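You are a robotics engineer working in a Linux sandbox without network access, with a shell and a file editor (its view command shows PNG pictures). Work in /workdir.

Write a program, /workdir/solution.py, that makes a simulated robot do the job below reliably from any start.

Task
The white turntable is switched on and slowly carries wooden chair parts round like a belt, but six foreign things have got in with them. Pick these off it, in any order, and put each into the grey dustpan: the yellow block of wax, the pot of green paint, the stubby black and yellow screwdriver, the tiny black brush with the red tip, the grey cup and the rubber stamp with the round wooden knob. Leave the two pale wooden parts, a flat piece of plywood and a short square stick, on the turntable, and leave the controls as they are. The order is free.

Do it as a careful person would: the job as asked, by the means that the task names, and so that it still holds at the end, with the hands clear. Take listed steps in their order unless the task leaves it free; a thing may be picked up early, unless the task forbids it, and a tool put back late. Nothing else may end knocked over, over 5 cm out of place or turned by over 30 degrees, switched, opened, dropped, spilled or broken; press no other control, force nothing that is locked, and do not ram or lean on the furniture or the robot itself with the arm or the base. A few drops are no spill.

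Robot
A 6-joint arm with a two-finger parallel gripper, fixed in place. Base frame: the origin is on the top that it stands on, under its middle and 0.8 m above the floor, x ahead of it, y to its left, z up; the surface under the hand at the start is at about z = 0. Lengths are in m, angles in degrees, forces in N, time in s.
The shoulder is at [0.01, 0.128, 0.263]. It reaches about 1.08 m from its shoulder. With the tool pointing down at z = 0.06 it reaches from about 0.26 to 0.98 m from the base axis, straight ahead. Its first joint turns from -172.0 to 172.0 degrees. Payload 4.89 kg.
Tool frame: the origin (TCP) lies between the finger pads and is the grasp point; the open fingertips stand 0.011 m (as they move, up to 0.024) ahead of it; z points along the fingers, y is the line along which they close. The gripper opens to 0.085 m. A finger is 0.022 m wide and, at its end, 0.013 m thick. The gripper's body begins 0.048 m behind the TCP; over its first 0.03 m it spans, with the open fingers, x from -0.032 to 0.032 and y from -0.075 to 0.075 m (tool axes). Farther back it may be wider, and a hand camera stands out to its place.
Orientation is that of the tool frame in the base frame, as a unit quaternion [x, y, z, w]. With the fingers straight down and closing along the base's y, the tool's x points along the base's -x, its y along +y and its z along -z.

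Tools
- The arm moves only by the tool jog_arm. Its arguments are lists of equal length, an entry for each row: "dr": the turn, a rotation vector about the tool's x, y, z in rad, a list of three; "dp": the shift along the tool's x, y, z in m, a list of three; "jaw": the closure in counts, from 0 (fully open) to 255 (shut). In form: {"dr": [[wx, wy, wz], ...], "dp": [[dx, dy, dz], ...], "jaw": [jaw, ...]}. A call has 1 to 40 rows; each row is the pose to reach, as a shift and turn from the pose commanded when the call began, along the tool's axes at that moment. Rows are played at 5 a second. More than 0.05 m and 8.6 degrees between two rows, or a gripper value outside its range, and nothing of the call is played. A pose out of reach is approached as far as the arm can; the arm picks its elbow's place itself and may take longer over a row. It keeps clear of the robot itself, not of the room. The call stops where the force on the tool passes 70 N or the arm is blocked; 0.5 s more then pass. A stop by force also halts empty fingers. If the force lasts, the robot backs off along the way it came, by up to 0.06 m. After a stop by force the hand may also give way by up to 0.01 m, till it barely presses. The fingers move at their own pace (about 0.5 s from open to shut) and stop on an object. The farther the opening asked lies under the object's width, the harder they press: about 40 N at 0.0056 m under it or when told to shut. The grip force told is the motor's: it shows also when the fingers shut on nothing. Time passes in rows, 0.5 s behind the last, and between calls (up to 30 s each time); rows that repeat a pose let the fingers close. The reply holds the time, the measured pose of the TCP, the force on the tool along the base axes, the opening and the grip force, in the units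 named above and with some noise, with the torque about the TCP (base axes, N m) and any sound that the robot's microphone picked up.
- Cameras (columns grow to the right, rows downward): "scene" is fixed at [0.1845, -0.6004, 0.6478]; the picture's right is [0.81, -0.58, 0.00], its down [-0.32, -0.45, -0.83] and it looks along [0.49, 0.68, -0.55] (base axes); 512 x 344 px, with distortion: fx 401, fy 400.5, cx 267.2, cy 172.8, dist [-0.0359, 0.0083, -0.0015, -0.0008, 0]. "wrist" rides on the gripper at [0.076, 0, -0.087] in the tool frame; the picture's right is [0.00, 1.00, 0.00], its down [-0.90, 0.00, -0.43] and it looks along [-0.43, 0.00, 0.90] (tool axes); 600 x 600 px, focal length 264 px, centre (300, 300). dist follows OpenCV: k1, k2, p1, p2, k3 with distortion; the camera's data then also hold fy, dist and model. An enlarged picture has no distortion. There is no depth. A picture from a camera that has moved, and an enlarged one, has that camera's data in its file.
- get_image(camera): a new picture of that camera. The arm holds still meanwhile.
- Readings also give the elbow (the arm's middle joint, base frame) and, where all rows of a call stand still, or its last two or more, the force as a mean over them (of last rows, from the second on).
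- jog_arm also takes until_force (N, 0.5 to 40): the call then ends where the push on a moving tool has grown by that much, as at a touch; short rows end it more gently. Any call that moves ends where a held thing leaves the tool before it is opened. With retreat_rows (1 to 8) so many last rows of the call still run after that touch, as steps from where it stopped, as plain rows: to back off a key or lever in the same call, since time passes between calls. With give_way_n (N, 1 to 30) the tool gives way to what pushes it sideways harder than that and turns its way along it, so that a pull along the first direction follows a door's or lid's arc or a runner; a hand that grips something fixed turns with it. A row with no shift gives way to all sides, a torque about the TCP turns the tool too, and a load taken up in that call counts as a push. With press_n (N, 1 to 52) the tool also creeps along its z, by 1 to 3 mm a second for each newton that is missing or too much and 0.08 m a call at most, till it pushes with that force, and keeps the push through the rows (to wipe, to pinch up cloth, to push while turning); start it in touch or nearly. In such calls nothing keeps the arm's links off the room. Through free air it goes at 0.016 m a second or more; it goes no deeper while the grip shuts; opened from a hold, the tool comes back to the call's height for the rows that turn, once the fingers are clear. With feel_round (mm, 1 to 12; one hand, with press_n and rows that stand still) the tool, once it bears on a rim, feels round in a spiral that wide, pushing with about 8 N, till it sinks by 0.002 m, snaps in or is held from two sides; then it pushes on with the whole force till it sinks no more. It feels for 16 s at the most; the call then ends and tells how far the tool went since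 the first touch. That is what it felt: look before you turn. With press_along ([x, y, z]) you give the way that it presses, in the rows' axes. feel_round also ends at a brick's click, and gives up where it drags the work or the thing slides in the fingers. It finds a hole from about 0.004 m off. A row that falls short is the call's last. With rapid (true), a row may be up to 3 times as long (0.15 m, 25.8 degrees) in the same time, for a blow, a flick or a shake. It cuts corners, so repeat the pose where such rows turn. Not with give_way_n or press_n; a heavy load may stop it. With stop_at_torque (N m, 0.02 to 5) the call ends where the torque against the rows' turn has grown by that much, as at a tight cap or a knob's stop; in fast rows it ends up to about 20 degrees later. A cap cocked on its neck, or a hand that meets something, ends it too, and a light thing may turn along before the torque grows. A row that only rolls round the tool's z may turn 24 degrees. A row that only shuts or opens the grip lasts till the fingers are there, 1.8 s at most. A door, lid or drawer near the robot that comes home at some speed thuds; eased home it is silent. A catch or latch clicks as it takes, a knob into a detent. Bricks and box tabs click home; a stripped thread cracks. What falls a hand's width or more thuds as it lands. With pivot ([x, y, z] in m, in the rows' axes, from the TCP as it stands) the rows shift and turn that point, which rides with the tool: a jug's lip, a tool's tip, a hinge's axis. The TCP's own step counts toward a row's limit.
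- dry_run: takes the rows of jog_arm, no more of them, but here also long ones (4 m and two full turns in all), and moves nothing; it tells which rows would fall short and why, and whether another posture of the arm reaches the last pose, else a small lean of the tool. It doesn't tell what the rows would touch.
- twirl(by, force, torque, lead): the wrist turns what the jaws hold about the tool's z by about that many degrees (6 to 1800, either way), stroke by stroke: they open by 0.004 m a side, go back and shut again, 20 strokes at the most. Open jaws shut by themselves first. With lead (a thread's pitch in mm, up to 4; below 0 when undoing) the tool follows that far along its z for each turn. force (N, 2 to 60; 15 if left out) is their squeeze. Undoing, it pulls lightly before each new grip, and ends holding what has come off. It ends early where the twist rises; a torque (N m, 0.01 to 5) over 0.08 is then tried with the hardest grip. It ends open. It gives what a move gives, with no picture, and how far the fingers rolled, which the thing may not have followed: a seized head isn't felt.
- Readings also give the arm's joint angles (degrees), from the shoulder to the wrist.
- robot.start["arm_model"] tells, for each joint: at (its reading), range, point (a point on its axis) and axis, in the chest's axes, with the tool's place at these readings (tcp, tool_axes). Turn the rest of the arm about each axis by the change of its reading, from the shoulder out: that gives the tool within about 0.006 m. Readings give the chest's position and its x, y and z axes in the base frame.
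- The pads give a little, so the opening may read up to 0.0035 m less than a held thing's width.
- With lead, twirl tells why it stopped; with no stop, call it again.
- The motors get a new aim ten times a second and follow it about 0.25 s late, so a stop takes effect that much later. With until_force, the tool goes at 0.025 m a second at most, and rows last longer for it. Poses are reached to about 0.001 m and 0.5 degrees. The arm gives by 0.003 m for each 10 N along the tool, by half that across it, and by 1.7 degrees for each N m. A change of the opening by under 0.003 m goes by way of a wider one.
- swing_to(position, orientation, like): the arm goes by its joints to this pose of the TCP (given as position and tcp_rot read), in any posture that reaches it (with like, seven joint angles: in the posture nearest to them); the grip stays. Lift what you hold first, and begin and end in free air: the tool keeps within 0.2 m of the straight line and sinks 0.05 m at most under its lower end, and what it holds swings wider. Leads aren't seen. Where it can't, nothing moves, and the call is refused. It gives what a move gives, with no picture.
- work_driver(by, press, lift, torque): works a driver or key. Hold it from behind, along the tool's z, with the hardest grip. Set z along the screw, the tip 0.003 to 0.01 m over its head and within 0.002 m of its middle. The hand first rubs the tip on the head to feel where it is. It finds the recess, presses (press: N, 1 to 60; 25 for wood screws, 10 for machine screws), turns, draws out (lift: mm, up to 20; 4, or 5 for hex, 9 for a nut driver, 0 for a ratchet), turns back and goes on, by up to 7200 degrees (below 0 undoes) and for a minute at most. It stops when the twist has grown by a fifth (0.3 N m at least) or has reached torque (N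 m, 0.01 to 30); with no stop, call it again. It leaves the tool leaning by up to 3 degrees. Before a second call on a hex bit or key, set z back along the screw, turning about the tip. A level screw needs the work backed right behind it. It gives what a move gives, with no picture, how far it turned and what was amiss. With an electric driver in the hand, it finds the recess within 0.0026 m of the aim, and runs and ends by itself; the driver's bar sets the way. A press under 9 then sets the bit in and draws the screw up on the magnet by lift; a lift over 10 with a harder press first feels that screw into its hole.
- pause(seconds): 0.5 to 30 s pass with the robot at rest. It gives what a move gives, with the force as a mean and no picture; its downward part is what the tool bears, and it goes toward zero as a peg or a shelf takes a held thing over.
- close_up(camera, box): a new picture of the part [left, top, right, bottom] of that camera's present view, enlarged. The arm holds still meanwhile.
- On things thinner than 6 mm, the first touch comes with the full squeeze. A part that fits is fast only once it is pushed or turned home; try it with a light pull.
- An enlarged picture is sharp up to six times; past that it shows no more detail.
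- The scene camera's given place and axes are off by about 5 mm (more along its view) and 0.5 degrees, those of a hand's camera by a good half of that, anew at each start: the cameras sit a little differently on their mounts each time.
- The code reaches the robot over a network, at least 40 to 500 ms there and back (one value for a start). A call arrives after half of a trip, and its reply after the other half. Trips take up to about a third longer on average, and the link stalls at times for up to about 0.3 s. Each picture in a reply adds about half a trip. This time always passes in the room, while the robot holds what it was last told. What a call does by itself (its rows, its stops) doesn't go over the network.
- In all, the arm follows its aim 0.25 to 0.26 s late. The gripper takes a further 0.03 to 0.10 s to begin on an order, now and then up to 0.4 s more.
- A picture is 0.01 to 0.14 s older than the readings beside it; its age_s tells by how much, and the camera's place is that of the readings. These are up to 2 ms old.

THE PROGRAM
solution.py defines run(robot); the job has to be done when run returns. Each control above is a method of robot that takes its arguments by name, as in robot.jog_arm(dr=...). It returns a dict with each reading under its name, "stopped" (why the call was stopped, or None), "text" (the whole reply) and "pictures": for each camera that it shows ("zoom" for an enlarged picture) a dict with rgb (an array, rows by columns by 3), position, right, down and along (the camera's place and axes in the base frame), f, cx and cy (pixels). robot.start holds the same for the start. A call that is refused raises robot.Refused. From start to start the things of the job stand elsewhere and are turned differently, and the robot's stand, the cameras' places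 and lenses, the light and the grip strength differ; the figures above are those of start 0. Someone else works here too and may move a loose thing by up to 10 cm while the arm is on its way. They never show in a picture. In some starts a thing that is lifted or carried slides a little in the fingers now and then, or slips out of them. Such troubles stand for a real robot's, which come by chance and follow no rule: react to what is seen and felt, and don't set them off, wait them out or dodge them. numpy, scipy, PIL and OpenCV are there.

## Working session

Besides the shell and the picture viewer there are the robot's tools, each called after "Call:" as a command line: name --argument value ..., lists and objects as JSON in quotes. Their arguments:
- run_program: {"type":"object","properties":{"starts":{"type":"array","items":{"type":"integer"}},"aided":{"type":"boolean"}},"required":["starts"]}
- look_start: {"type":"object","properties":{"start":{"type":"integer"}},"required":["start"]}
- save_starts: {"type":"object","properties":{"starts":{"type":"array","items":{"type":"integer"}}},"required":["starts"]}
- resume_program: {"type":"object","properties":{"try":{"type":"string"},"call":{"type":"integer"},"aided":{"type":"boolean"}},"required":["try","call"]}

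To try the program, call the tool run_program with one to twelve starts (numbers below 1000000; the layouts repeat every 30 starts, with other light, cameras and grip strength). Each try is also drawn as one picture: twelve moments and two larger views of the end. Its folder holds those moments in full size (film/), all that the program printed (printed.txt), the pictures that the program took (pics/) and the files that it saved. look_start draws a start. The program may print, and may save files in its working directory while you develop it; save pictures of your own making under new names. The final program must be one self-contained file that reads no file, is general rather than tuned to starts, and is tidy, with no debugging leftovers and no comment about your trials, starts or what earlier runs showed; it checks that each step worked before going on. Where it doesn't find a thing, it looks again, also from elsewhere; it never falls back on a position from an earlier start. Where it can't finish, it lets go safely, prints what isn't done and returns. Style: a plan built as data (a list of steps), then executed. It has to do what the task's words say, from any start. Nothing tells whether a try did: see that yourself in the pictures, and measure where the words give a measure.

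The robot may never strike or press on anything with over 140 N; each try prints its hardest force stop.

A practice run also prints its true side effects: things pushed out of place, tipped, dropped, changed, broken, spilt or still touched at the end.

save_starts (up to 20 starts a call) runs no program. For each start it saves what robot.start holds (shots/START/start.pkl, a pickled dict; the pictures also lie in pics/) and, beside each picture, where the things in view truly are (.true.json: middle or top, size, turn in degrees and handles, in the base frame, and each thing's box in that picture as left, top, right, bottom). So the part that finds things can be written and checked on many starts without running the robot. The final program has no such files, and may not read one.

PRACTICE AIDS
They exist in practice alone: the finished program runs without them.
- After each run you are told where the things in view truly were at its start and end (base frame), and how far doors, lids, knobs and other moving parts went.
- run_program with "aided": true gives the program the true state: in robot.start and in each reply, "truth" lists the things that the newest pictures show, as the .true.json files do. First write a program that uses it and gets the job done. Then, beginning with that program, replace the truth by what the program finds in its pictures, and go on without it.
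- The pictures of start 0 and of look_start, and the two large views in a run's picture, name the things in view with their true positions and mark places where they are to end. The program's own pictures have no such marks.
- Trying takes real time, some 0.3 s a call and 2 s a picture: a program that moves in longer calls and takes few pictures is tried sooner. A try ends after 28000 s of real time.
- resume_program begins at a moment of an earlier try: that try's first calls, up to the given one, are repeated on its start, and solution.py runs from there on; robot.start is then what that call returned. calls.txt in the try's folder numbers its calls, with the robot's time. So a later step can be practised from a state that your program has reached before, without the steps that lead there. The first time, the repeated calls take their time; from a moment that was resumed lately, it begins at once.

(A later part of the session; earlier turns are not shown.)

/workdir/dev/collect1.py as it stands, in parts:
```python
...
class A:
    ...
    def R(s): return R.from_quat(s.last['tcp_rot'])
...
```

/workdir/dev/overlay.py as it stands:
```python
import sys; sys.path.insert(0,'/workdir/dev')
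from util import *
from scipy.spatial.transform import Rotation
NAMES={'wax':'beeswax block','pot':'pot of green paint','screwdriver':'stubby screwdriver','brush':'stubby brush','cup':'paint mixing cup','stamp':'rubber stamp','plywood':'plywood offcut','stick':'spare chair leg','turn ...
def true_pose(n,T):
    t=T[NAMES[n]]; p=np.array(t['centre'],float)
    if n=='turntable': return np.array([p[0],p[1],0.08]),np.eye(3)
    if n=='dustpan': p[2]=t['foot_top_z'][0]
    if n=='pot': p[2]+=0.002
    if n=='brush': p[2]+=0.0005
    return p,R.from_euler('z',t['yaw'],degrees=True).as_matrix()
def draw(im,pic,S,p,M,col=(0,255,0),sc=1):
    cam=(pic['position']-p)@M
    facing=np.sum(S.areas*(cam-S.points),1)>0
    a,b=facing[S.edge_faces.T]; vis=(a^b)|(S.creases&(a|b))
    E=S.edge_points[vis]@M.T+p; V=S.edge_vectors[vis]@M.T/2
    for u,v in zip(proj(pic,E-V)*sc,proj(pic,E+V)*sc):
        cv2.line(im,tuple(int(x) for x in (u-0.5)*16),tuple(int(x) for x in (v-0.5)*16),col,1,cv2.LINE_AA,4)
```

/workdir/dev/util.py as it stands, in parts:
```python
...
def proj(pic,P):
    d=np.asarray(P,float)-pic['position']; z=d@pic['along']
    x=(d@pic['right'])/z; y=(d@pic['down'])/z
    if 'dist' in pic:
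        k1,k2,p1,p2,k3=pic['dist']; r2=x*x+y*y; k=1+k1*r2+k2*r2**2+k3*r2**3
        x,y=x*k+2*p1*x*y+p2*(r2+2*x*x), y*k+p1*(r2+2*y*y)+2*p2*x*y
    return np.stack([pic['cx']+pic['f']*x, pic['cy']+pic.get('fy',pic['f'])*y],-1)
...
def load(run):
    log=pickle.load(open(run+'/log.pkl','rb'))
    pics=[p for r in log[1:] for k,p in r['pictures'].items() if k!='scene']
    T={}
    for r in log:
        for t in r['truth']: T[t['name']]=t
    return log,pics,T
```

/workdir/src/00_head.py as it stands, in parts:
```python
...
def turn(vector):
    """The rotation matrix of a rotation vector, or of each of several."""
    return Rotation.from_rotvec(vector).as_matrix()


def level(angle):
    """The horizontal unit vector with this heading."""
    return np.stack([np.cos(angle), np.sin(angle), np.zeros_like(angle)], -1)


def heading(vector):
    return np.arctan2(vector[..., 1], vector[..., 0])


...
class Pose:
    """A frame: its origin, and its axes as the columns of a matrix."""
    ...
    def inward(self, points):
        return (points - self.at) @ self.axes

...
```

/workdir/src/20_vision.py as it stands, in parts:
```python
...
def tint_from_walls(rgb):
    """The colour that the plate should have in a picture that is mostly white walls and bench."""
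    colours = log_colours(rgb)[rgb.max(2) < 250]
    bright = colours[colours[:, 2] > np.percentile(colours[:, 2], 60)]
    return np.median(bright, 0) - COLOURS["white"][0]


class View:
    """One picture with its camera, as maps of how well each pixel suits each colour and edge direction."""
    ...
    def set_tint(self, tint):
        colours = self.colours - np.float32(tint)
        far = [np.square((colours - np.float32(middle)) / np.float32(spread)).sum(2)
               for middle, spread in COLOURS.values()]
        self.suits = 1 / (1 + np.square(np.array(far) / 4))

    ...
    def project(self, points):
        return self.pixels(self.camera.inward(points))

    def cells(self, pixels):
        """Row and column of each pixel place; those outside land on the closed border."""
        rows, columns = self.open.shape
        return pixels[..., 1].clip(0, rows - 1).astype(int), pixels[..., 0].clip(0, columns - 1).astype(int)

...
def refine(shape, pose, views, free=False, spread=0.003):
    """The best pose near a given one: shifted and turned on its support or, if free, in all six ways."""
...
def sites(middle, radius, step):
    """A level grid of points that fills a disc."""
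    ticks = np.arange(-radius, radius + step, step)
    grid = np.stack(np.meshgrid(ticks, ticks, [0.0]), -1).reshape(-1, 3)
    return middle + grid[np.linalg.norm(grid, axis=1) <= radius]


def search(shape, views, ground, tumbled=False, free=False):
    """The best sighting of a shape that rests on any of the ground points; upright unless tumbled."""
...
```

```bash
cd /workdir; sed -i 's/    return np.median(bright, 0) - COLOURS\["white"\]\[0\]/    return np.median(bright, 0) - (0.0, -0.09, 0.38)/' src/20_vision.py
cat >> src/20_vision.py <<'E'


def mount_error(sightings):
    """How the hand camera truly sits, from things sighted in views with differently turned hands.

    Takes, for each thing, a list of (camera, place). Gives the true camera in the told camera's axes.
    """
    def misses(values):
        error = Pose(values[:3], turn(values[3:]))
        out = [values[:3] / 0.003, values[3:] / 0.005]
        for each in sightings:
            places = []
            for camera, place in each:
                true = camera * error
                ray = true.axes @ camera.inward(place)
                places.append((true.at + ray * (place[2] - true.at[2]) / ray[2])[:2])
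            out.append(np.ravel(places - np.mean(places, 0)) / 0.0005)
        return np.concatenate(out)

    values = least_squares(misses, np.zeros(6), loss="soft_l1", x_scale=0.003).x
    return Pose(values[:3], turn(values[3:]))


def find_wall(views, hub):
    """The wall behind the turntable, by the dark seam at its foot: its heading and distance from the hub."""
    angles, gaps = np.radians(np.arange(0, 360, 1.0)), np.arange(0.11, 0.34, 0.002)
    along = np.arange(-0.5, 0.5, 0.01)
    points = (hub * [1, 1, 0] + level(angles)[:, None, None] * gaps[:, None, None]
              + level(angles + np.pi / 2)[:, None, None] * along[:, None])
    side, votes = 7, 0
    for view in views:
        cell = view.cells(view.project(points))
        eye = view.camera.at
        clear = np.linalg.norm(eye + (points - eye) * (1 - PLATE_Z / eye[2]) - hub, axis=-1) > PLATE_RADIUS + 0.01
        usable = clear & (view.open[cell] > 0) & (np.abs(view.tinted[cell][..., :2] - (0, -0.09)).max(-1) < 0.07)
        usable = usable[:, side:-side] & usable[:, :-2 * side] & usable[:, 2 * side:]
        light = view.tinted[cell][..., 2]
        dip = np.minimum(light[:, :-2 * side], light[:, 2 * side:]) - light[:, side:-side]
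        usable &= np.minimum(light[:, :-2 * side], light[:, 2 * side:]) > -0.3
        votes = votes + (usable * dip.clip(-0.05, 0.15)).sum(2)
    row, column = np.unravel_index(votes.argmax(), votes.shape)
    return angles[row], gaps[column + side], votes
E
python3 - <<'E'
s=open('/workdir/src/20_vision.py').read()
s=s.replace('''        colours = self.colours - np.float32(tint)
        far = [np.square((colours - np''','''        self.tinted = self.colours - np.float32(tint)
        far = [np.square((self.tinted - np''')
open('/workdir/src/20_vision.py','w').write(s)
E
cat > dev/t_wrist.py <<'E'
import sys,time; sys.path.insert(0,'/workdir/dev')
from overlay import *
exec(''.join(open(f'/workdir/src/{f}.py').read() for f in ('00_head','10_shapes','20_vision')))
np.set_printoptions(precision=1,suppress=True,linewidth=200)
for s in range(30,36):
    log,pics,T=load(f'runs/006_start{s}')
    c=true_pose('turntable',T)[0]
    t0=time.time(); views=[View(p,tint_from_walls(pics[0]['rgb'])) for p in pics]
    v=views[0]; tint=np.median(v.colours[v.cells(v.project(sites(c,0.12,0.005)))],0)
    for v in views: v.set_tint(tint)
    t1=time.time()
    sc=log[0]['pictures']['scene']; sv=View(sc,tint_from_walls(sc['rgb']))
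    for vs in ([sv],[views[0]],[views[3]],[views[4]]):
        a,g,votes=find_wall(vs,c); k=int(round(np.degrees(a))); o=votes.copy(); o[np.arange(k-15,k+15)%360]=0
        print('wall',k,round(g,3),votes.max().round(1),o.max().round(1),end=' ')
    print(round(t1-t0,1),round(time.time()-t1,1))
    S={}
    for n in FOREIGN+WOODEN:
        t0=time.time(); sh=SHAPES[n]; p,M=true_pose(n,T)
        S[n]=[search(sh,[v],sites(c,0.135,sh.step)) for v in views[1:4]]
        print('  ',n,*[f'{(x.pose.at-p)[:2]*1000} {np.degrees(heading((M.T@x.pose.axes)[:,0])):.0f} {x.score:.2f} |' if x else 'None |' for x in S[n]],round(time.time()-t0,1))
    err=mount_error([[(v.camera,x.pose.at) for v,x in zip(views[1:4],S[n]) if x and x.score>0.6] for n in S])
    print('  mount',err.at*1000,np.degrees(Rotation.from_matrix(err.axes).as_rotvec()))
    for v in views: v.camera=v.camera*err
    out=[]
    for n in FOREIGN+WOODEN+('turntable','dustpan'):
        sh=SHAPES[n]; p,M=true_pose(n,T)
        x=refine(sh,S[n][0].pose if n in S else Pose(p,M),views[1:4] if n!='dustpan' else views[4:],free=n in S)
        out.append(f'{n} {(x.pose.at-p)*1000} {x.score:.2f}')
    print('  ',' '.join(out))
E
python3 dev/t_wrist.py
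```

```text
wall 315 0.188 5.3 0.4 wall 315 0.19 9.7 1.5 wall 315 0.184 7.1 0.5 wall 315 0.19 9.8 2.3 6.1 10.1
   stamp [ 1.3 -3.3] -2 0.68 | [ 5.9 -0.7] 180 0.69 | [-2.   0.8] -2 0.68 | 0.9
   cup [ 1.4 -3.7] -21 0.75 | [ 6.6 -1.8] -20 0.77 | [-1.2  0.4] -22 0.85 | 0.5
   pot [ 1.2 -5.5] 155 0.75 | [ 6.5 -4.2] 156 0.70 | [-0.9 -2.1] 146 0.68 | 0.3
   screwdriver [ 1.8 -6.1] -7 0.71 | [ 7.3 -4.2] -6 0.67 | [-0.5 -1.3] -7 0.69 | 1.3
   wax [ 0.4 -5. ] 180 0.90 | [ 5.1 -3.2] 179 0.93 | [-3.  -1.7] 179 0.86 | 0.6
   brush [ 2.6 -4.8] -0 0.80 | [ 7.9 -2.5] -1 0.78 | [-0.2 -0.2] 0 0.69 | 3.8
   plywood [ 2.2 -4.7] 177 0.91 | [ 6.4 -2.5] -0 0.92 | [-1.4 -2.5] 178 0.90 | 0.7
   stick [ 2.6 -4.7] -1 0.87 | [ 7.2 -2.9] 180 0.91 | [-1.4 -1.5] 179 0.82 | 0.8
  mount [ 3.6 -0.4  4.4] [ 0.   0.1 -0. ]
   stamp [ 2.6  0.6 -5.9] 0.66 cup [ 2.7  0.5 -2.5] 0.80 pot [ 2.  -1.2 -1.7] 0.70 screwdriver [ 1.6 -1.5 -2.7] 0.69 wax [ 1.8 -1.1 -3.6] 0.89 brush [ 1.6 -1.2  0.6] 0.78 plywood [ 2.3 -0.6 -0.5] 0.88 stick [ 1.9 -1.2 -0.6] 0.88 turntable [ 1.3 -0.9  0. ] 0.64 dustpan [0.8 0.5 0. ] 0.74
wall 315 0.194 11.2 0.5 wall 315 0.188 9.9 0.8 wall 315 0.184 6.8 0.8 wall 315 0.192 9.1 0.9 5.7 9.1
   stamp [-0.1 -6.2] 178 0.66 | [ 4.9 -3.7] -3 0.69 | [-2.9 -0.5] -180 0.70 | 0.6
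   cup [ 0.6 -6.2] 145 0.76 | [ 6.4 -4.8] 144 0.79 | [-1.9  0.2] 149 0.88 | 0.4
   pot [ 0.6 -6.6] 152 0.75 | [ 6.3 -5.3] 156 0.75 | [-1.9 -1.6] 150 0.74 | 0.2
   screwdriver [ 0.8 -7.6] -7 0.71 | [ 7.  -5.8] -6 0.70 | [-1.8 -0.8] -7 0.75 | 1.0
   wax [-0.5 -6. ] 180 0.89 | [ 5.1 -4.2] -180 0.94 | [-1.9 -0.2] 178 0.86 | 0.6
   brush [ 0.5 -6.1] -1 0.84 | [ 5.7 -5.1] -0 0.79 | [-2.9 -0.5] -1 0.74 | 3.0
   plywood [ 0.9 -6.9] 180 0.90 | [ 6.  -4.6] 180 0.93 | [-1.2 -1.8] 177 0.91 | 0.7
   stick [ 0.2 -6.6] -1 0.85 | [ 6.6 -4.9] 0 0.92 | [-1.3 -0.1] -1 0.83 | 0.8
  mount [ 3.   1.5 -0.1] [-0.1  0.2  0. ]
   stamp [ 1.6 -1.7 -2.1] 0.69 cup [ 3.  -1.7  0.2] 0.80 pot [ 2.7 -3.5 -0.6] 0.73 screwdriver [ 2.9 -2.8 -0.9] 0.72 wax [ 1.6 -2.2 -1.6] 0.91 brush [ 2.5 -1.7  0. ] 0.79 plywood [ 3.3 -2.  -0.1] 0.91 stick [ 2.7 -2.1  2.5] 0.89 turntable [1.9 1.4 0. ] 0.56 dustpan [ 2.5 -0.   0. ] 0.80
wall 314 0.188 6.3 0.6 wall 315 0.186 9.4 0.5 wall 315 0.19 7.3 0.5 wall 315 0.19 6.3 0.7 5.3 14.3
   stamp [1.6 1.6] 178 0.72 | [1.3 1.4] -2 0.68 | [1.9 1.4] -1 0.68 | 1.1
   cup [2.2 0.9] 106 0.77 | [ 2.5 -0.1] 106 0.74 | [3.7 1.1] 108 0.81 | 1.0
   pot [ 2.  -0.3] 146 0.76 | [ 2.3 -1.8] 147 0.74 | [ 3.2 -1.7] 150 0.74 | 0.4
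   screwdriver [ 3.4 -0.5] -6 0.71 | [ 2.6 -1.2] -3 0.68 | [ 3.4 -1. ] -7 0.73 | 1.6
   wax [ 0.4 -0.4] -0 0.91 | [ 0.6 -1.5] 0 0.94 | [ 1.7 -2.1] -1 0.84 | 1.2
   brush [3.  0.9] -0 0.80 | [ 2.8 -0.1] -1 0.79 | [4.2 0.7] 0 0.72 | 4.7
   plywood [2.5 0.6] 177 0.92 | [ 1.6 -0.1] 180 0.95 | [ 3.5 -1.4] 178 0.92 | 0.7
   stick [2.8 0.6] -1 0.88 | [ 3.3 -0.3] -0 0.94 | [ 3.7 -1. ] -1 0.82 | 1.2
  mount [-0.  -1.   3.3] [-0.  -0.1 -0. ]
   stamp [ 2.1  1.  -4.9] 0.68 cup [ 4.3  1.3 -3.2] 0.76 pot [ 1.8 -0.6 -0.5] 0.74 screwdriver [ 3.1 -0.8 -3.2] 0.70 wax [ 1.  -1.4 -3.7] 0.89 brush [ 2.7  0.1 -0.9] 0.79 plywood [ 1.7 -0.2 -0.8] 0.92 stick [ 3.3 -0.1  0.5] 0.91 turntable [1.  2.1 0. ] 0.57 dustpan [1.4 0.9 0. ] 0.82
wall 315 0.19 11.0 1.0 wall 315 0.18 9.7 1.4 wall 314 0.182 7.0 1.7 wall 314 0.178 4.3 2.0 5.8 10.5
   stamp [-0.1  2. ] -1 0.62 | [-0.3 -0.9] -0 0.61 | [3.8 0.4] -5 0.67 | 0.8
   cup [-1.4  0.2] 152 0.76 | [-2.  -2.8] 151 0.71 | [ 2.9 -0.1] 149 0.85 | 0.4
   pot [-1.5  3.9] 144 0.72 | [-2.4  1.3] 154 0.72 | [2.1 3.4] 150 0.71 | 0.2
   screwdriver [-3.8  3.6] -5 0.70 | [-4.6  0.5] -4 0.72 | [-0.5  3.5] -8 0.70 | 1.0
   wax [-0.4  2.5] 180 0.83 | [-1.2 -0.1] 1 0.83 | [2.6 2.3] 0 0.80 | 0.6
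   brush [-4.8  0.5] 0 0.76 | [-5.4 -2.9] 0 0.77 | [1. 1.] -2 0.70 | 3.9
   plywood [-1.   2.3] 178 0.88 | [-1.7 -0.2] -0 0.91 | [2.4 0.7] -2 0.90 | 0.7
   stick [-2.1  2.4] 179 0.86 | [-2.7 -0.9] -0 0.90 | [1.1 1. ] 179 0.81 | 0.7
  mount [-1.6 -0.6 -0.3] [-0.4 -0.1  0. ]
   stamp [ 2.2  0.5 -6.6] 0.66 cup [ 1.6 -1.1 -3.3] 0.79 pot [ 0.6  1.1 -1.6] 0.72 screwdriver [-3.7  1.5  1. ] 0.69 wax [ 1.5  0.1 -6.7] 0.88 brush [-2.2 -1.7 -0.2] 0.75 plywood [ 0.1 -0.2  1.5] 0.90 stick [-1.1 -0.   2.4] 0.86 turntable [-0.5  0.3  0. ] 0.69 dustpan [2.5 0.3 0. ] 0.80
wall 315 0.186 6.2 1.4 wall 315 0.188 9.0 1.0 wall 315 0.182 7.0 2.1 wall 315 0.188 8.7 1.6 5.1 8.0
   stamp [-0.4 -5.4] 179 0.65 | [ 3.9 -3.7] -175 0.62 | [-3.2 -1.2] 177 0.68 | 0.7
   cup [-0.1 -6.1] 146 0.77 | [ 4.9 -4.1] 153 0.76 | [-2.9 -0.8] 147 0.86 | 0.4
   pot [-1.2 -5.2] 155 0.75 | [ 3.3 -3.1] 147 0.72 | [-3.5 -0.7] 149 0.74 | 0.3
   screwdriver [-0.6 -6.2] -7 0.71 | [ 3.2 -3.4] -3 0.70 | [-4.2 -1. ] -7 0.73 | 1.1
   wax [-0.3 -5. ] 180 0.88 | [ 4.  -3.2] -0 0.92 | [-4.  -1.1] 178 0.87 | 0.7
   brush [-1.1 -6.3] -1 0.77 | [ 3.5 -4. ] -0 0.76 | [-3.6 -1. ] -1 0.68 | 4.3
   plywood [ 0.5 -6.4] 177 0.88 | [ 4.9 -4.1] 178 0.89 | [-2.8 -3.4] -2 0.91 | 0.7
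   stick [-0.6 -6.5] 179 0.86 | [ 4.4 -4.6] -0 0.88 | [-3.8 -2.6] -0 0.81 | 0.7
  mount [3.5 1.5 0.1] [ 0.1  0.1 -0. ]
   stamp [ 0.5 -1.5 -3.1] 0.65 cup [ 1.5 -1.7 -1. ] 0.80 pot [ 0.4 -2.1 -1.6] 0.73 screwdriver [ 0.9 -2.1 -2.6] 0.70 wax [ 1.  -1.9 -2.7] 0.90 brush [-0.3 -2.2  0.6] 0.77 plywood [ 1.6 -2.  -0.1] 0.89 stick [ 0.4 -2.7  2.1] 0.87 turntable [-0.4 -0.3  0. ] 0.59 dustpan [ 0.4 -2.6  0. ] 0.80
wall 314 0.186 5.6 1.4 wall 315 0.182 9.2 1.3 wall 315 0.18 7.1 1.0 wall 315 0.178 8.9 1.9 4.9 8.9
   stamp [-2.  -2.4] 1 0.60 | [ 0.2 -1.2] 1 0.65 | [-2.6 -1.5] -178 0.70 | 0.9
   cup [-2.8 -2.7] 150 0.76 | [-0.5 -2.7] 154 0.74 | [-3.9 -0.7] 144 0.87 | 0.5
   pot [-3.  -0.4] 144 0.75 | [-0.8  0.6] 148 0.72 | [-4.1  1.4] 148 0.73 | 0.3
   screwdriver [-4.1 -1.4] -6 0.70 | [-1.8 -0.6] -5 0.69 | [-4.6  0.6] -7 0.71 | 1.2
   wax [-2.2 -1.3] 180 0.84 | [ 0.4 -0.4] 179 0.89 | [-3.2  0.8] 178 0.83 | 0.7
   brush [-3.8 -3.2] -0 0.80 | [-2.3 -2.7] -0 0.78 | [-4.2 -1.5] 1 0.76 | 3.8
   plywood [-2.1 -2.6] 178 0.88 | [ 0.1 -1.3] -179 0.91 | [-2.7 -1.9] -2 0.91 | 0.6
   stick [-3.  -2.1] 179 0.85 | [-0.8 -1.8] 0 0.90 | [-3.4 -0.8] 180 0.82 | 0.7
  mount [ 2.2 -0.9 -0.3] [-0.2 -0.1 -0. ]
   stamp [-1.2 -0.9 -5.2] 0.67 cup [-1.7 -0.8 -1.9] 0.79 pot [-2.1  0.3 -1.1] 0.74 screwdriver [-3.3  0.2 -1.3] 0.69 wax [-0.7 -0.6 -4.8] 0.89 brush [-3.1 -0.7 -0.4] 0.76 plywood [-0.8 -0.9 -1.5] 0.90 stick [-1.7 -1.1  0.2] 0.89 turntable [-2.9 -0.3  0. ] 0.72 dustpan [-3.2 -0.7  0. ] 0.79
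```

```bash
cd /workdir; python3 - <<'E'
import sys; sys.path.insert(0,'dev')
from overlay import *
ims=[]
for s in (0,3,7,12):
    st=pickle.load(open(f'shots/{s}/start.pkl','rb')); pic=st['pictures']['wrist']
    M=R.from_quat(st['tcp_rot']).as_matrix(); p=np.array(st['position']); h=st['grip_width']/2
    sc=5; x0,y0=130,325
    im=cv2.resize(pic['rgb'][y0:y0+140,x0:x0+340,::-1],None,fx=sc,fy=sc,interpolation=cv2.INTER_CUBIC)
    im=(255*(im/255.)**0.6).astype(np.uint8)
    for sg in (1,-1):
        C=np.array([[x,sg*y,z] for x in (-0.011,0.011) for y in (h,h+0.0065) for z in (0.011-0.0375,0.011)])
        uv=(proj(pic,C@M.T+p)-[x0,y0])*sc
        for i in range(8):
            for j in range(i):
                if bin(i^j).count('1')==1: cv2.line(im,tuple(uv[i].astype(int)),tuple(uv[j].astype(int)),(0,255,0),1)
    ims.append(np.hstack([im[:,:420],im[:,-420:]]))
cv2.imwrite('dev/a.png',np.vstack([np.hstack(ims[:2]),np.hstack(ims[2:])]))
E
```

```text
(no output)
```

View /workdir/dev/a.png

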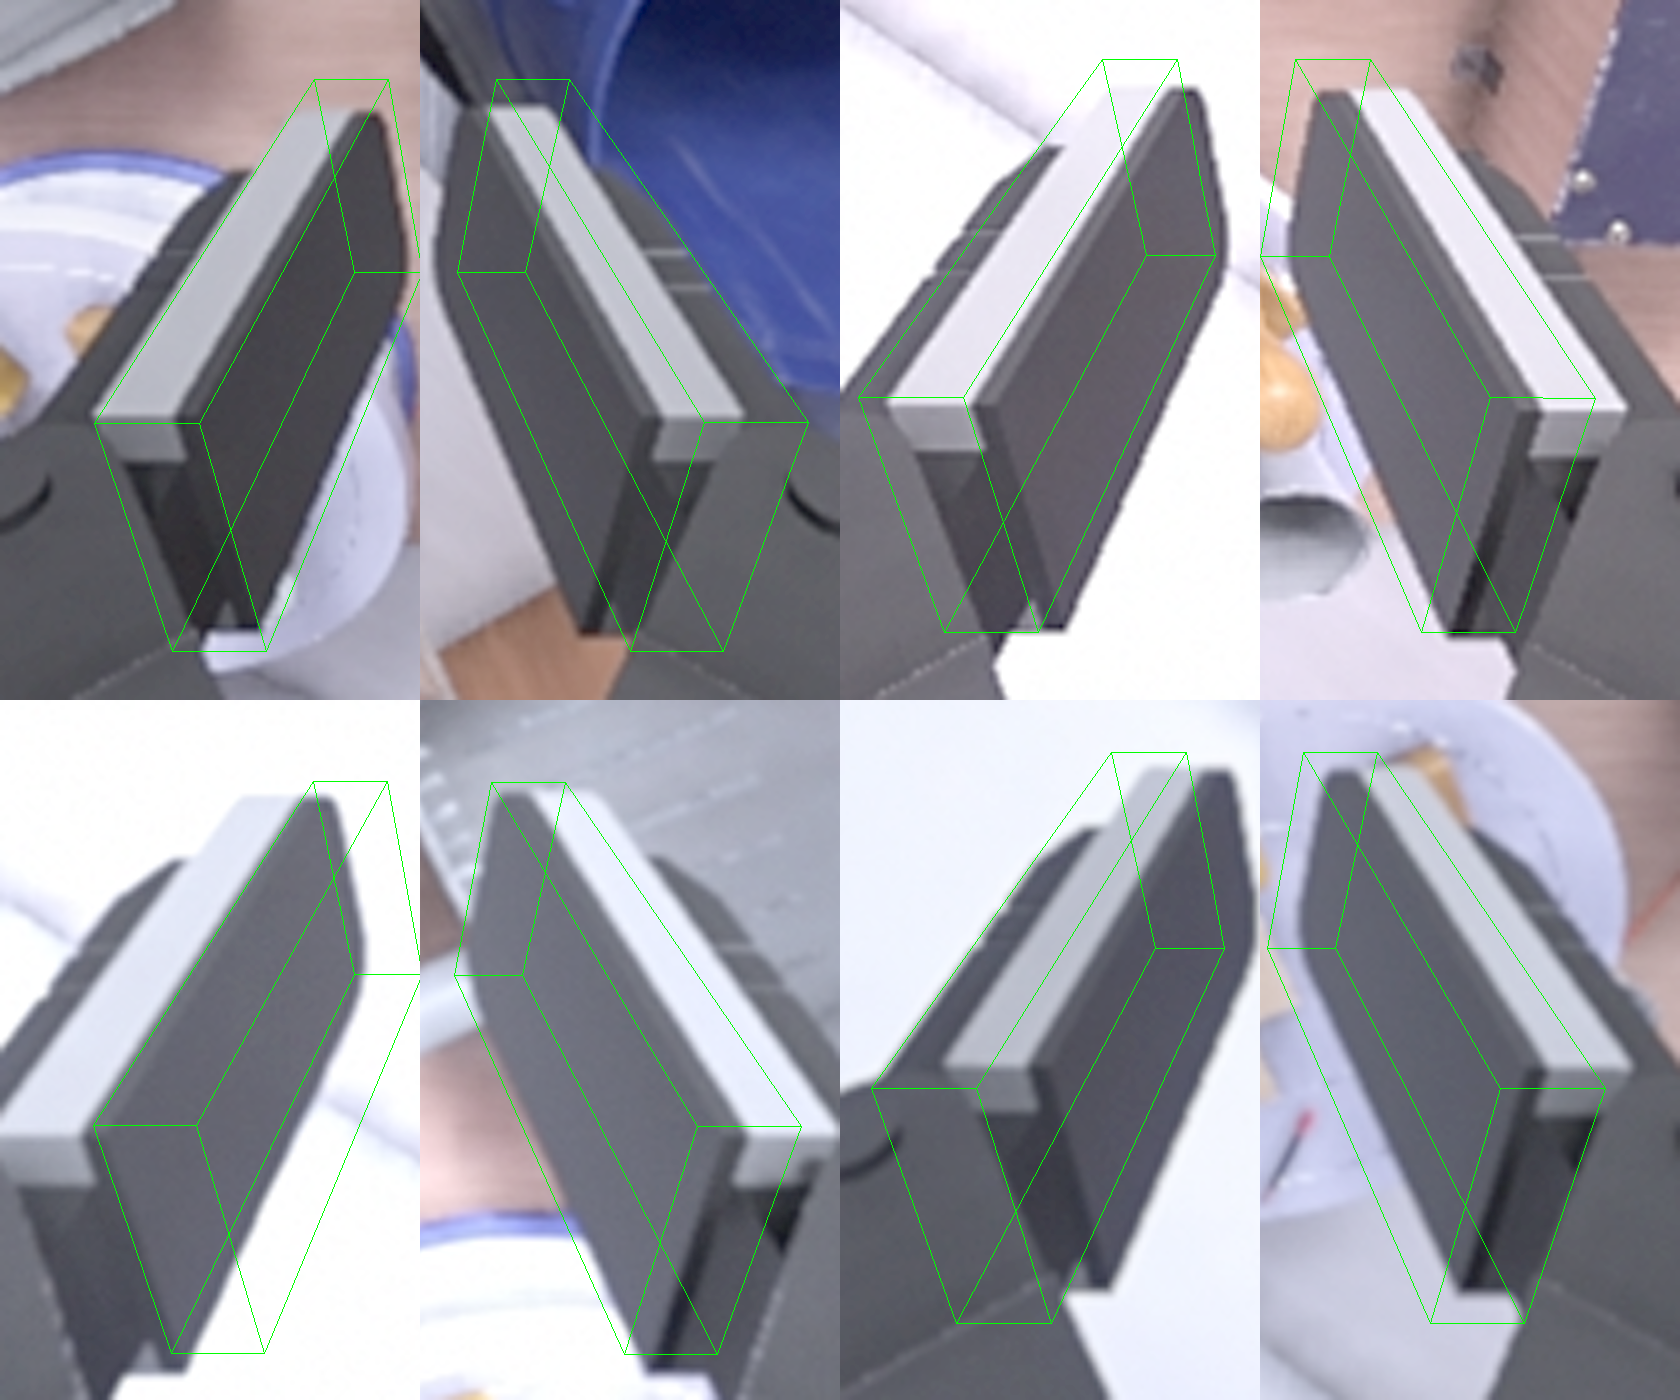

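```bash
cd /workdir && ls -la . src dev runs && cat src/00_head.py && cat src/10_shapes.py
```

```text
.:
total 36
drwxr-xr-x  8 agent agent 4096 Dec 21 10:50 .
drwxr-xr-x 22 root  root  4096 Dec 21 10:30 ..
drwxr-xr-x  2 agent agent 4096 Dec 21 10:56 dev
drwxr-xr-x  2 agent agent 4096 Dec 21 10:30 pics
drwxr-xr-x 13 agent agent 4096 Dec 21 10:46 runs
drwxr-xr-x 32 agent agent 4096 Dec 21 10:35 shots
-rw-r--r--  1 agent agent 2412 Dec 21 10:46 solution.py
drwxr-xr-x  2 agent agent 4096 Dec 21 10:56 src
drwxr-xr-x  3 agent agent 4096 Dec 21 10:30 start0

dev:
total 11552
drwxr-xr-x 2 agent agent    4096 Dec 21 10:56 .
drwxr-xr-x 8 agent agent    4096 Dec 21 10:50 ..
-rw-r--r-- 1 agent agent 2015690 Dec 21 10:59 a.png
-rw-r--r-- 1 agent agent 1979063 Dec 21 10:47 b.png
-rw-r--r-- 1 agent agent    1624 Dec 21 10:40 base.py
-rw-r--r-- 1 agent agent    2940 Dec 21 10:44 collect1.py
-rw-r--r-- 1 agent agent 2650753 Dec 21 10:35 m0.png
-rw-r--r-- 1 agent agent 2605825 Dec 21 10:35 m1.png
-rw-r--r-- 1 agent agent 2526913 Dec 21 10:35 m2.png
-rw-r--r-- 1 agent agent     464 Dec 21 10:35 montage.py
-rw-r--r-- 1 agent agent    1086 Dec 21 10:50 overlay.py
-rw-r--r-- 1 agent agent    1114 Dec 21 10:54 t_scene.py
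-rw-r--r-- 1 agent agent    1817 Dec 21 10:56 t_wrist.py
-rw-r--r-- 1 agent agent    1979 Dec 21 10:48 util.py

runs:
total 52
drwxr-xr-x 13 agent agent 4096 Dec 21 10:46 .
drwxr-xr-x  8 agent agent 4096 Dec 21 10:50 ..
drwxr-xr-x  4 agent agent 4096 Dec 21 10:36 003_start3
drwxr-xr-x  4 agent agent 4096 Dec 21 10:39 004_start3
drwxr-xr-x  4 agent agent 4096 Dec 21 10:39 004_start4
drwxr-xr-x  4 agent agent 4096 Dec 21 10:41 005_start26
drwxr-xr-x  4 agent agent 4096 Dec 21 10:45 006_start30
drwxr-xr-x  4 agent agent 4096 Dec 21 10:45 006_start31
drwxr-xr-x  4 agent agent 4096 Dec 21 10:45 006_start32
drwxr-xr-x  4 agent agent 4096 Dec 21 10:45 006_start33
drwxr-xr-x  4 agent agent 4096 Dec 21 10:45 006_start34
drwxr-xr-x  4 agent agent 4096 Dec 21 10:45 006_start35
drwxr-xr-x  4 agent agent 4096 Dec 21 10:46 007_start25

src:
total 32
drwxr-xr-x 2 agent agent  4096 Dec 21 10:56 .
drwxr-xr-x 8 agent agent  4096 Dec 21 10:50 ..
-rw-r--r-- 1 agent agent  2676 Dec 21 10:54 00_head.py
-rw-r--r-- 1 agent agent  7607 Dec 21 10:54 10_shapes.py
-rw-r--r-- 1 agent agent 10597 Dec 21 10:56 20_vision.py
"""Clear six foreign things off the turntable into the dustpan.

Things are found by matching simple shape models against the colours and edges in the pictures.
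Grips and places are chosen by checking a model of the hand against everything that was found.
"""
import time
from dataclasses import dataclass, replace

import cv2
import numpy as np
from scipy.optimize import least_squares
from scipy.spatial.transform import Rotation

FOREIGN = ("stamp", "cup", "pot", "screwdriver", "wax", "brush")
WOODEN = ("plywood", "stick")
PLATE_Z, PLATE_RADIUS, BOARD_Z = 0.080, 0.138, 0.009
UP = np.array([0.0, 0.0, 1.0])

# Middle and spread of log(red / green), log(blue / green) and log(brightness), against the plate's.
COLOURS = {
    "plate": ((0.00, 0.00, -0.05), (0.030, 0.035, 0.35)),
    "white": ((0.00, -0.10, 0.15), (0.030, 0.050, 0.40)),
    "pan": ((-0.02, -0.08, -0.60), (0.035, 0.040, 0.42)),
    "cup": ((-0.01, -0.03, -0.15), (0.030, 0.050, 0.40)),
    "inside": ((-0.03, -0.07, -0.70), (0.030, 0.035, 0.70)),
    "black": ((0.01, -0.08, -1.35), (0.080, 0.130, 0.42)),
    "steel": ((0.00, -0.05, -0.30), (0.050, 0.100, 0.50)),
    "wax": ((0.26, -0.85, -0.35), (0.055, 0.150, 0.40)),
    "yellow": ((0.12, -0.80, -0.15), (0.055, 0.200, 0.40)),
    "stamp": ((0.30, -0.52, -0.45), (0.060, 0.090, 0.40)),
    "pale": ((0.13, -0.27, -0.05), (0.035, 0.060, 0.30)),
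    "green": ((-0.65, -0.52, -0.70), (0.350, 0.220, 0.50)),
    "red": ((0.75, 0.10, -0.55), (0.280, 0.160, 0.45)),
    "pink": ((0.30, -0.02, -0.35), (0.120, 0.080, 0.40)),
}
COLOUR_NAMES = list(COLOURS)


def unit(vectors):
    return vectors / np.maximum(np.linalg.norm(vectors, axis=-1, keepdims=True), 1e-12)


def turn(vector):
    """The rotation matrix of a rotation vector, or of each of several."""
    return Rotation.from_rotvec(vector).as_matrix()


def level(angle):
    """The horizontal unit vector with this heading."""
    return np.stack([np.cos(angle), np.sin(angle), np.zeros_like(angle)], -1)


def heading(vector):
    return np.arctan2(vector[..., 1], vector[..., 0])


def wrap(angle):
    return (angle + np.pi) % (2 * np.pi) - np.pi


@dataclass
class Pose:
    """A frame: its origin, and its axes as the columns of a matrix."""
    at: np.ndarray
    axes: np.ndarray

    def outward(self, points):
        return points @ self.axes.T + self.at

    def inward(self, points):
        return (points - self.at) @ self.axes

    def __mul__(self, other):
        return Pose(self.outward(other.at), self.axes @ other.axes)

    def inverse(self):
        return Pose(-self.at @ self.axes, self.axes.T)

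    def shifted(self, by):
        return Pose(self.at + by, self.axes)


# ---------------------------------------------------------------- shapes

def ring(count, power=2.0, lobes=0.0):
    """A closed unit outline: a circle, a rounded square (high power) or a rounded triangle (lobes)."""
    angle = np.linspace(0, 2 * np.pi, count + 1)[:, None]
    ray = np.c_[np.cos(angle), np.sin(angle)]
    return ray / np.linalg.norm(ray, power, axis=1, keepdims=True) * (1 - lobes * np.sin(3 * angle))


def loft(outline, levels, step=7.0, lying=False):
    """A skin over an outline. Each level is (height, half x, half y, colour up to the next), in mm."""
    rows, colours = [], []
    for low, high in zip(levels, levels[1:]):
        a, b = np.array(low[:3], float), np.array(high[:3], float)
        parts = int(np.ceil(np.abs(b - a).max() / step))
        rows += [a + (b - a) * k / parts for k in range(parts)]
        colours += [low[3]] * parts
    rows.append(np.array(levels[-1][:3], float))
    grid = np.array([np.c_[outline * row[1:], np.full(len(outline), row[0])] for row in rows])
    return (grid[..., [2, 0, 1]] if lying else grid), colours, True


def lathe(count, levels, lobes=0.0, **options):
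    """A round skin. Each level is (height, radius, colour up to the next), in mm."""
    return loft(ring(count, lobes=lobes), [(z, r, r, colour) for z, r, colour in levels], **options)


def block(half_x, half_y, bottom, top, colour, bevel=0.4, **options):
    """A box with bevelled edges, in mm."""
    flat = (half_x - bevel, half_y - bevel)
    sizes = [(bottom, 0, 0), (bottom, *flat), (bottom + bevel, half_x, half_y),
             (top - bevel, half_x, half_y), (top, *flat), (top, 0, 0)]
    return loft(ring(24, 20), [(*size, colour) for size in sizes], **options)


def sheet(corners, colour, step=12.0):
    """A flat piece whose corners, in mm, run anticlockwise when its face is seen."""
    a, b, c, d = np.array(corners, float)
    u = np.linspace(0, 1, int(np.linalg.norm(b - a) / step) + 2)[None, :, None]
    v = np.linspace(0, 1, int(np.linalg.norm(d - a) / step) + 2)[:, None, None]
    return (a + u * (b - a)) * (1 - v) + (d + u * (c - d)) * v, [colour] * (len(v) - 1), False


class Shape:
    """A thing's surface as small coloured faces with the edges between them, in m."""

    def __init__(self, skins, mark, rests=((0, 0),), grips=(), step=0.005, turns=24, round=False):
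        faces, edges, count = [], [], 0
        for grid, colours, closed in skins:
            faces.append(self._faces(np.float32(grid / 1000), colours))
            edges.append(self._edges(np.float32(grid / 1000), closed, count))
            count += len(faces[-1][0])
        self.points, self.areas, self.colours = map(np.concatenate, zip(*faces))
        self.edge_points, self.edge_vectors, self.edge_faces = map(np.concatenate, zip(*edges))
        normals = unit(self.areas)
        one, other = self.edge_faces.T
        self.creases = ((one == other) | (self.colours[one] != self.colours[other])
                        | (np.sum(normals[one] * normals[other], 1) < 0.5))
        self.mark, self.mark_colour = np.array(mark[0]) / 1000, COLOUR_NAMES.index(mark[1])
        self.rests = [Rotation.from_euler("xy", rest, degrees=True).as_matrix() for rest in rests]
        self.grips, self.step, self.turns, self.round = grips, step, turns, round
        self.radius = np.linalg.norm(self.edge_points, axis=1).max()
        self.few_faces = np.random.default_rng(0).permutation(len(self.points))[:150]

    @staticmethod
    def _faces(grid, colours):
        a, b, c, d = grid[:-1, :-1], grid[:-1, 1:], grid[1:, 1:], grid[1:, :-1]
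        numbers = np.repeat([COLOUR_NAMES.index(name) for name in colours], a.shape[1])
        return ((a + b + c + d) / 4).reshape(-1, 3), np.cross(c - a, d - b).reshape(-1, 3) / 2, numbers

    @staticmethod
    def _edges(grid, closed, first):
        rows, columns = grid.shape[0] - 1, grid.shape[1] - 1
        face = first + np.arange(rows * columns).reshape(rows, columns)
        tall = np.pad(face, ((1, 1), (0, 0)), "edge")
        wide = np.pad(face, ((0, 0), (1, 1)), "wrap" if closed else "edge")
        start = np.vstack([grid[:, :-1].reshape(-1, 3), grid[:-1].reshape(-1, 3)])
        end = np.vstack([grid[:, 1:].reshape(-1, 3), grid[1:].reshape(-1, 3)])
        sides = np.vstack([np.c_[tall[:-1].ravel(), tall[1:].ravel()],
                           np.c_[wide[:, :-1].ravel(), wide[:, 1:].ravel()]])
        real = np.linalg.norm(end - start, axis=1) > 1e-5
        return ((start + end) / 2)[real], (end - start)[real], sides[real]


PAN_BACK, PAN_LIP, PAN_FRONT, PAN_SIDE, PAN_RIM = -43, 127, 171, 119, 57

SHAPES = {
    "wax": Shape([block(35, 22.5, -11, 11, "wax", bevel=2, step=9)],
                 mark=((0, 0, 0), "wax"), rests=((0, 0), (90, 0), (0, 90))),
    "pot": Shape([lathe(24, [(-25, 0, "white"), (-25, 23, "white"), (-21, 24, "green"), (3, 24, "white"),
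                             (13, 24, "black"), (13, 26, "black"), (25, 25.5, "black"), (25, 9, "green"),
                             (25, 0, None)])],
                 mark=((0, 0, 0), "green"), rests=((0, 0), (87, 0), (180, 0)), round=True),
    "screwdriver": Shape([lathe(18, [(-47.5, 0, "yellow"), (-46, 12, "yellow"), (-42, 15.5, "black"),
                                     (-28, 16, "black"), (-16, 14.5, "black"), (-7, 11.5, None)],
                                lobes=0.14, lying=True),
                          lathe(12, [(-7, 12, "yellow"), (1, 13.5, "yellow"), (4, 11, "yellow"), (5, 3, "steel"),
                                     (34, 3, "black"), (47.5, 2, None)], lying=True)],
                         mark=((-2, 0, 0), "yellow"), turns=36),
    "brush": Shape([lathe(8, [(-29, 2.2, "pink"), (-19, 2.3, "black"), (16, 2.3, "red"), (21, 3, "red"),
                              (29, 0.5, None)], step=2.5, lying=True)],
                   mark=((21, 0, 0), "red"), step=0.002, turns=90),
    "cup": Shape([lathe(24, [(-23, 0, "cup"), (-23, 22, "cup"), (23, 30, "inside"), (23, 28, "inside"),
                             (-20, 20.5, "black"), (-20, 0, None)])],
                 mark=((0, 0, 0), "inside"), rests=((0, 0), (80, 0), (180, 0)), round=True),
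    "stamp": Shape([block(31, 16, -37, -20, "stamp", bevel=2, step=9),
                    lathe(16, [(-20, 9.5, "stamp"), (-5, 8.5, "stamp"), (3, 11, "stamp"), (13, 15.5, "stamp"),
                               (22, 17, "stamp"), (30, 15, "stamp"), (36, 9.5, "stamp"), (39, 0, None)])],
                   mark=((0, 0, 22), "stamp"), rests=((0, 0), (89, 0), (0, 107))),
    "plywood": Shape([block(25, 11, -5, 5, "pale", step=6)], mark=((0, 0, 0), "pale"), step=0.004),
    "stick": Shape([block(30.5, 5, -5, 5, "pale", step=6)], mark=((0, 0, 0), "pale"), step=0.004),
    "turntable": Shape([lathe(72, [(-16, 138, "plate"), (0, 138, "plate"), (0, 0, None)], step=20)],
                       mark=((0, 0, 0), "plate"), step=0.012, round=True),
    "dustpan": Shape([
        sheet([(PAN_BACK, -PAN_SIDE, 3), (PAN_LIP, -PAN_SIDE, 3), (PAN_LIP, PAN_SIDE, 3), (PAN_BACK, PAN_SIDE, 3)], "pan"),
        sheet([(PAN_LIP, -PAN_SIDE, 3), (PAN_FRONT, -PAN_SIDE, 0), (PAN_FRONT, PAN_SIDE, 0), (PAN_LIP, PAN_SIDE, 3)], "black"),
        sheet([(PAN_BACK, -PAN_SIDE, 3), (PAN_BACK, PAN_SIDE, 3), (PAN_BACK, PAN_SIDE, PAN_RIM), (PAN_BACK, -PAN_SIDE, PAN_RIM)], "pan"),
        sheet([(PAN_BACK, PAN_SIDE, 3), (PAN_FRONT, PAN_SIDE, 3), (PAN_FRONT, PAN_SIDE, 5), (PAN_BACK, PAN_SIDE, PAN_RIM)], "pan"),
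        sheet([(-168, -11, 57), (PAN_BACK, -11, 57), (PAN_BACK, 11, 57), (-168, 11, 57)], "pan"),
    ], mark=((149, 0, 0), "black"), step=0.016, turns=48),
}
```

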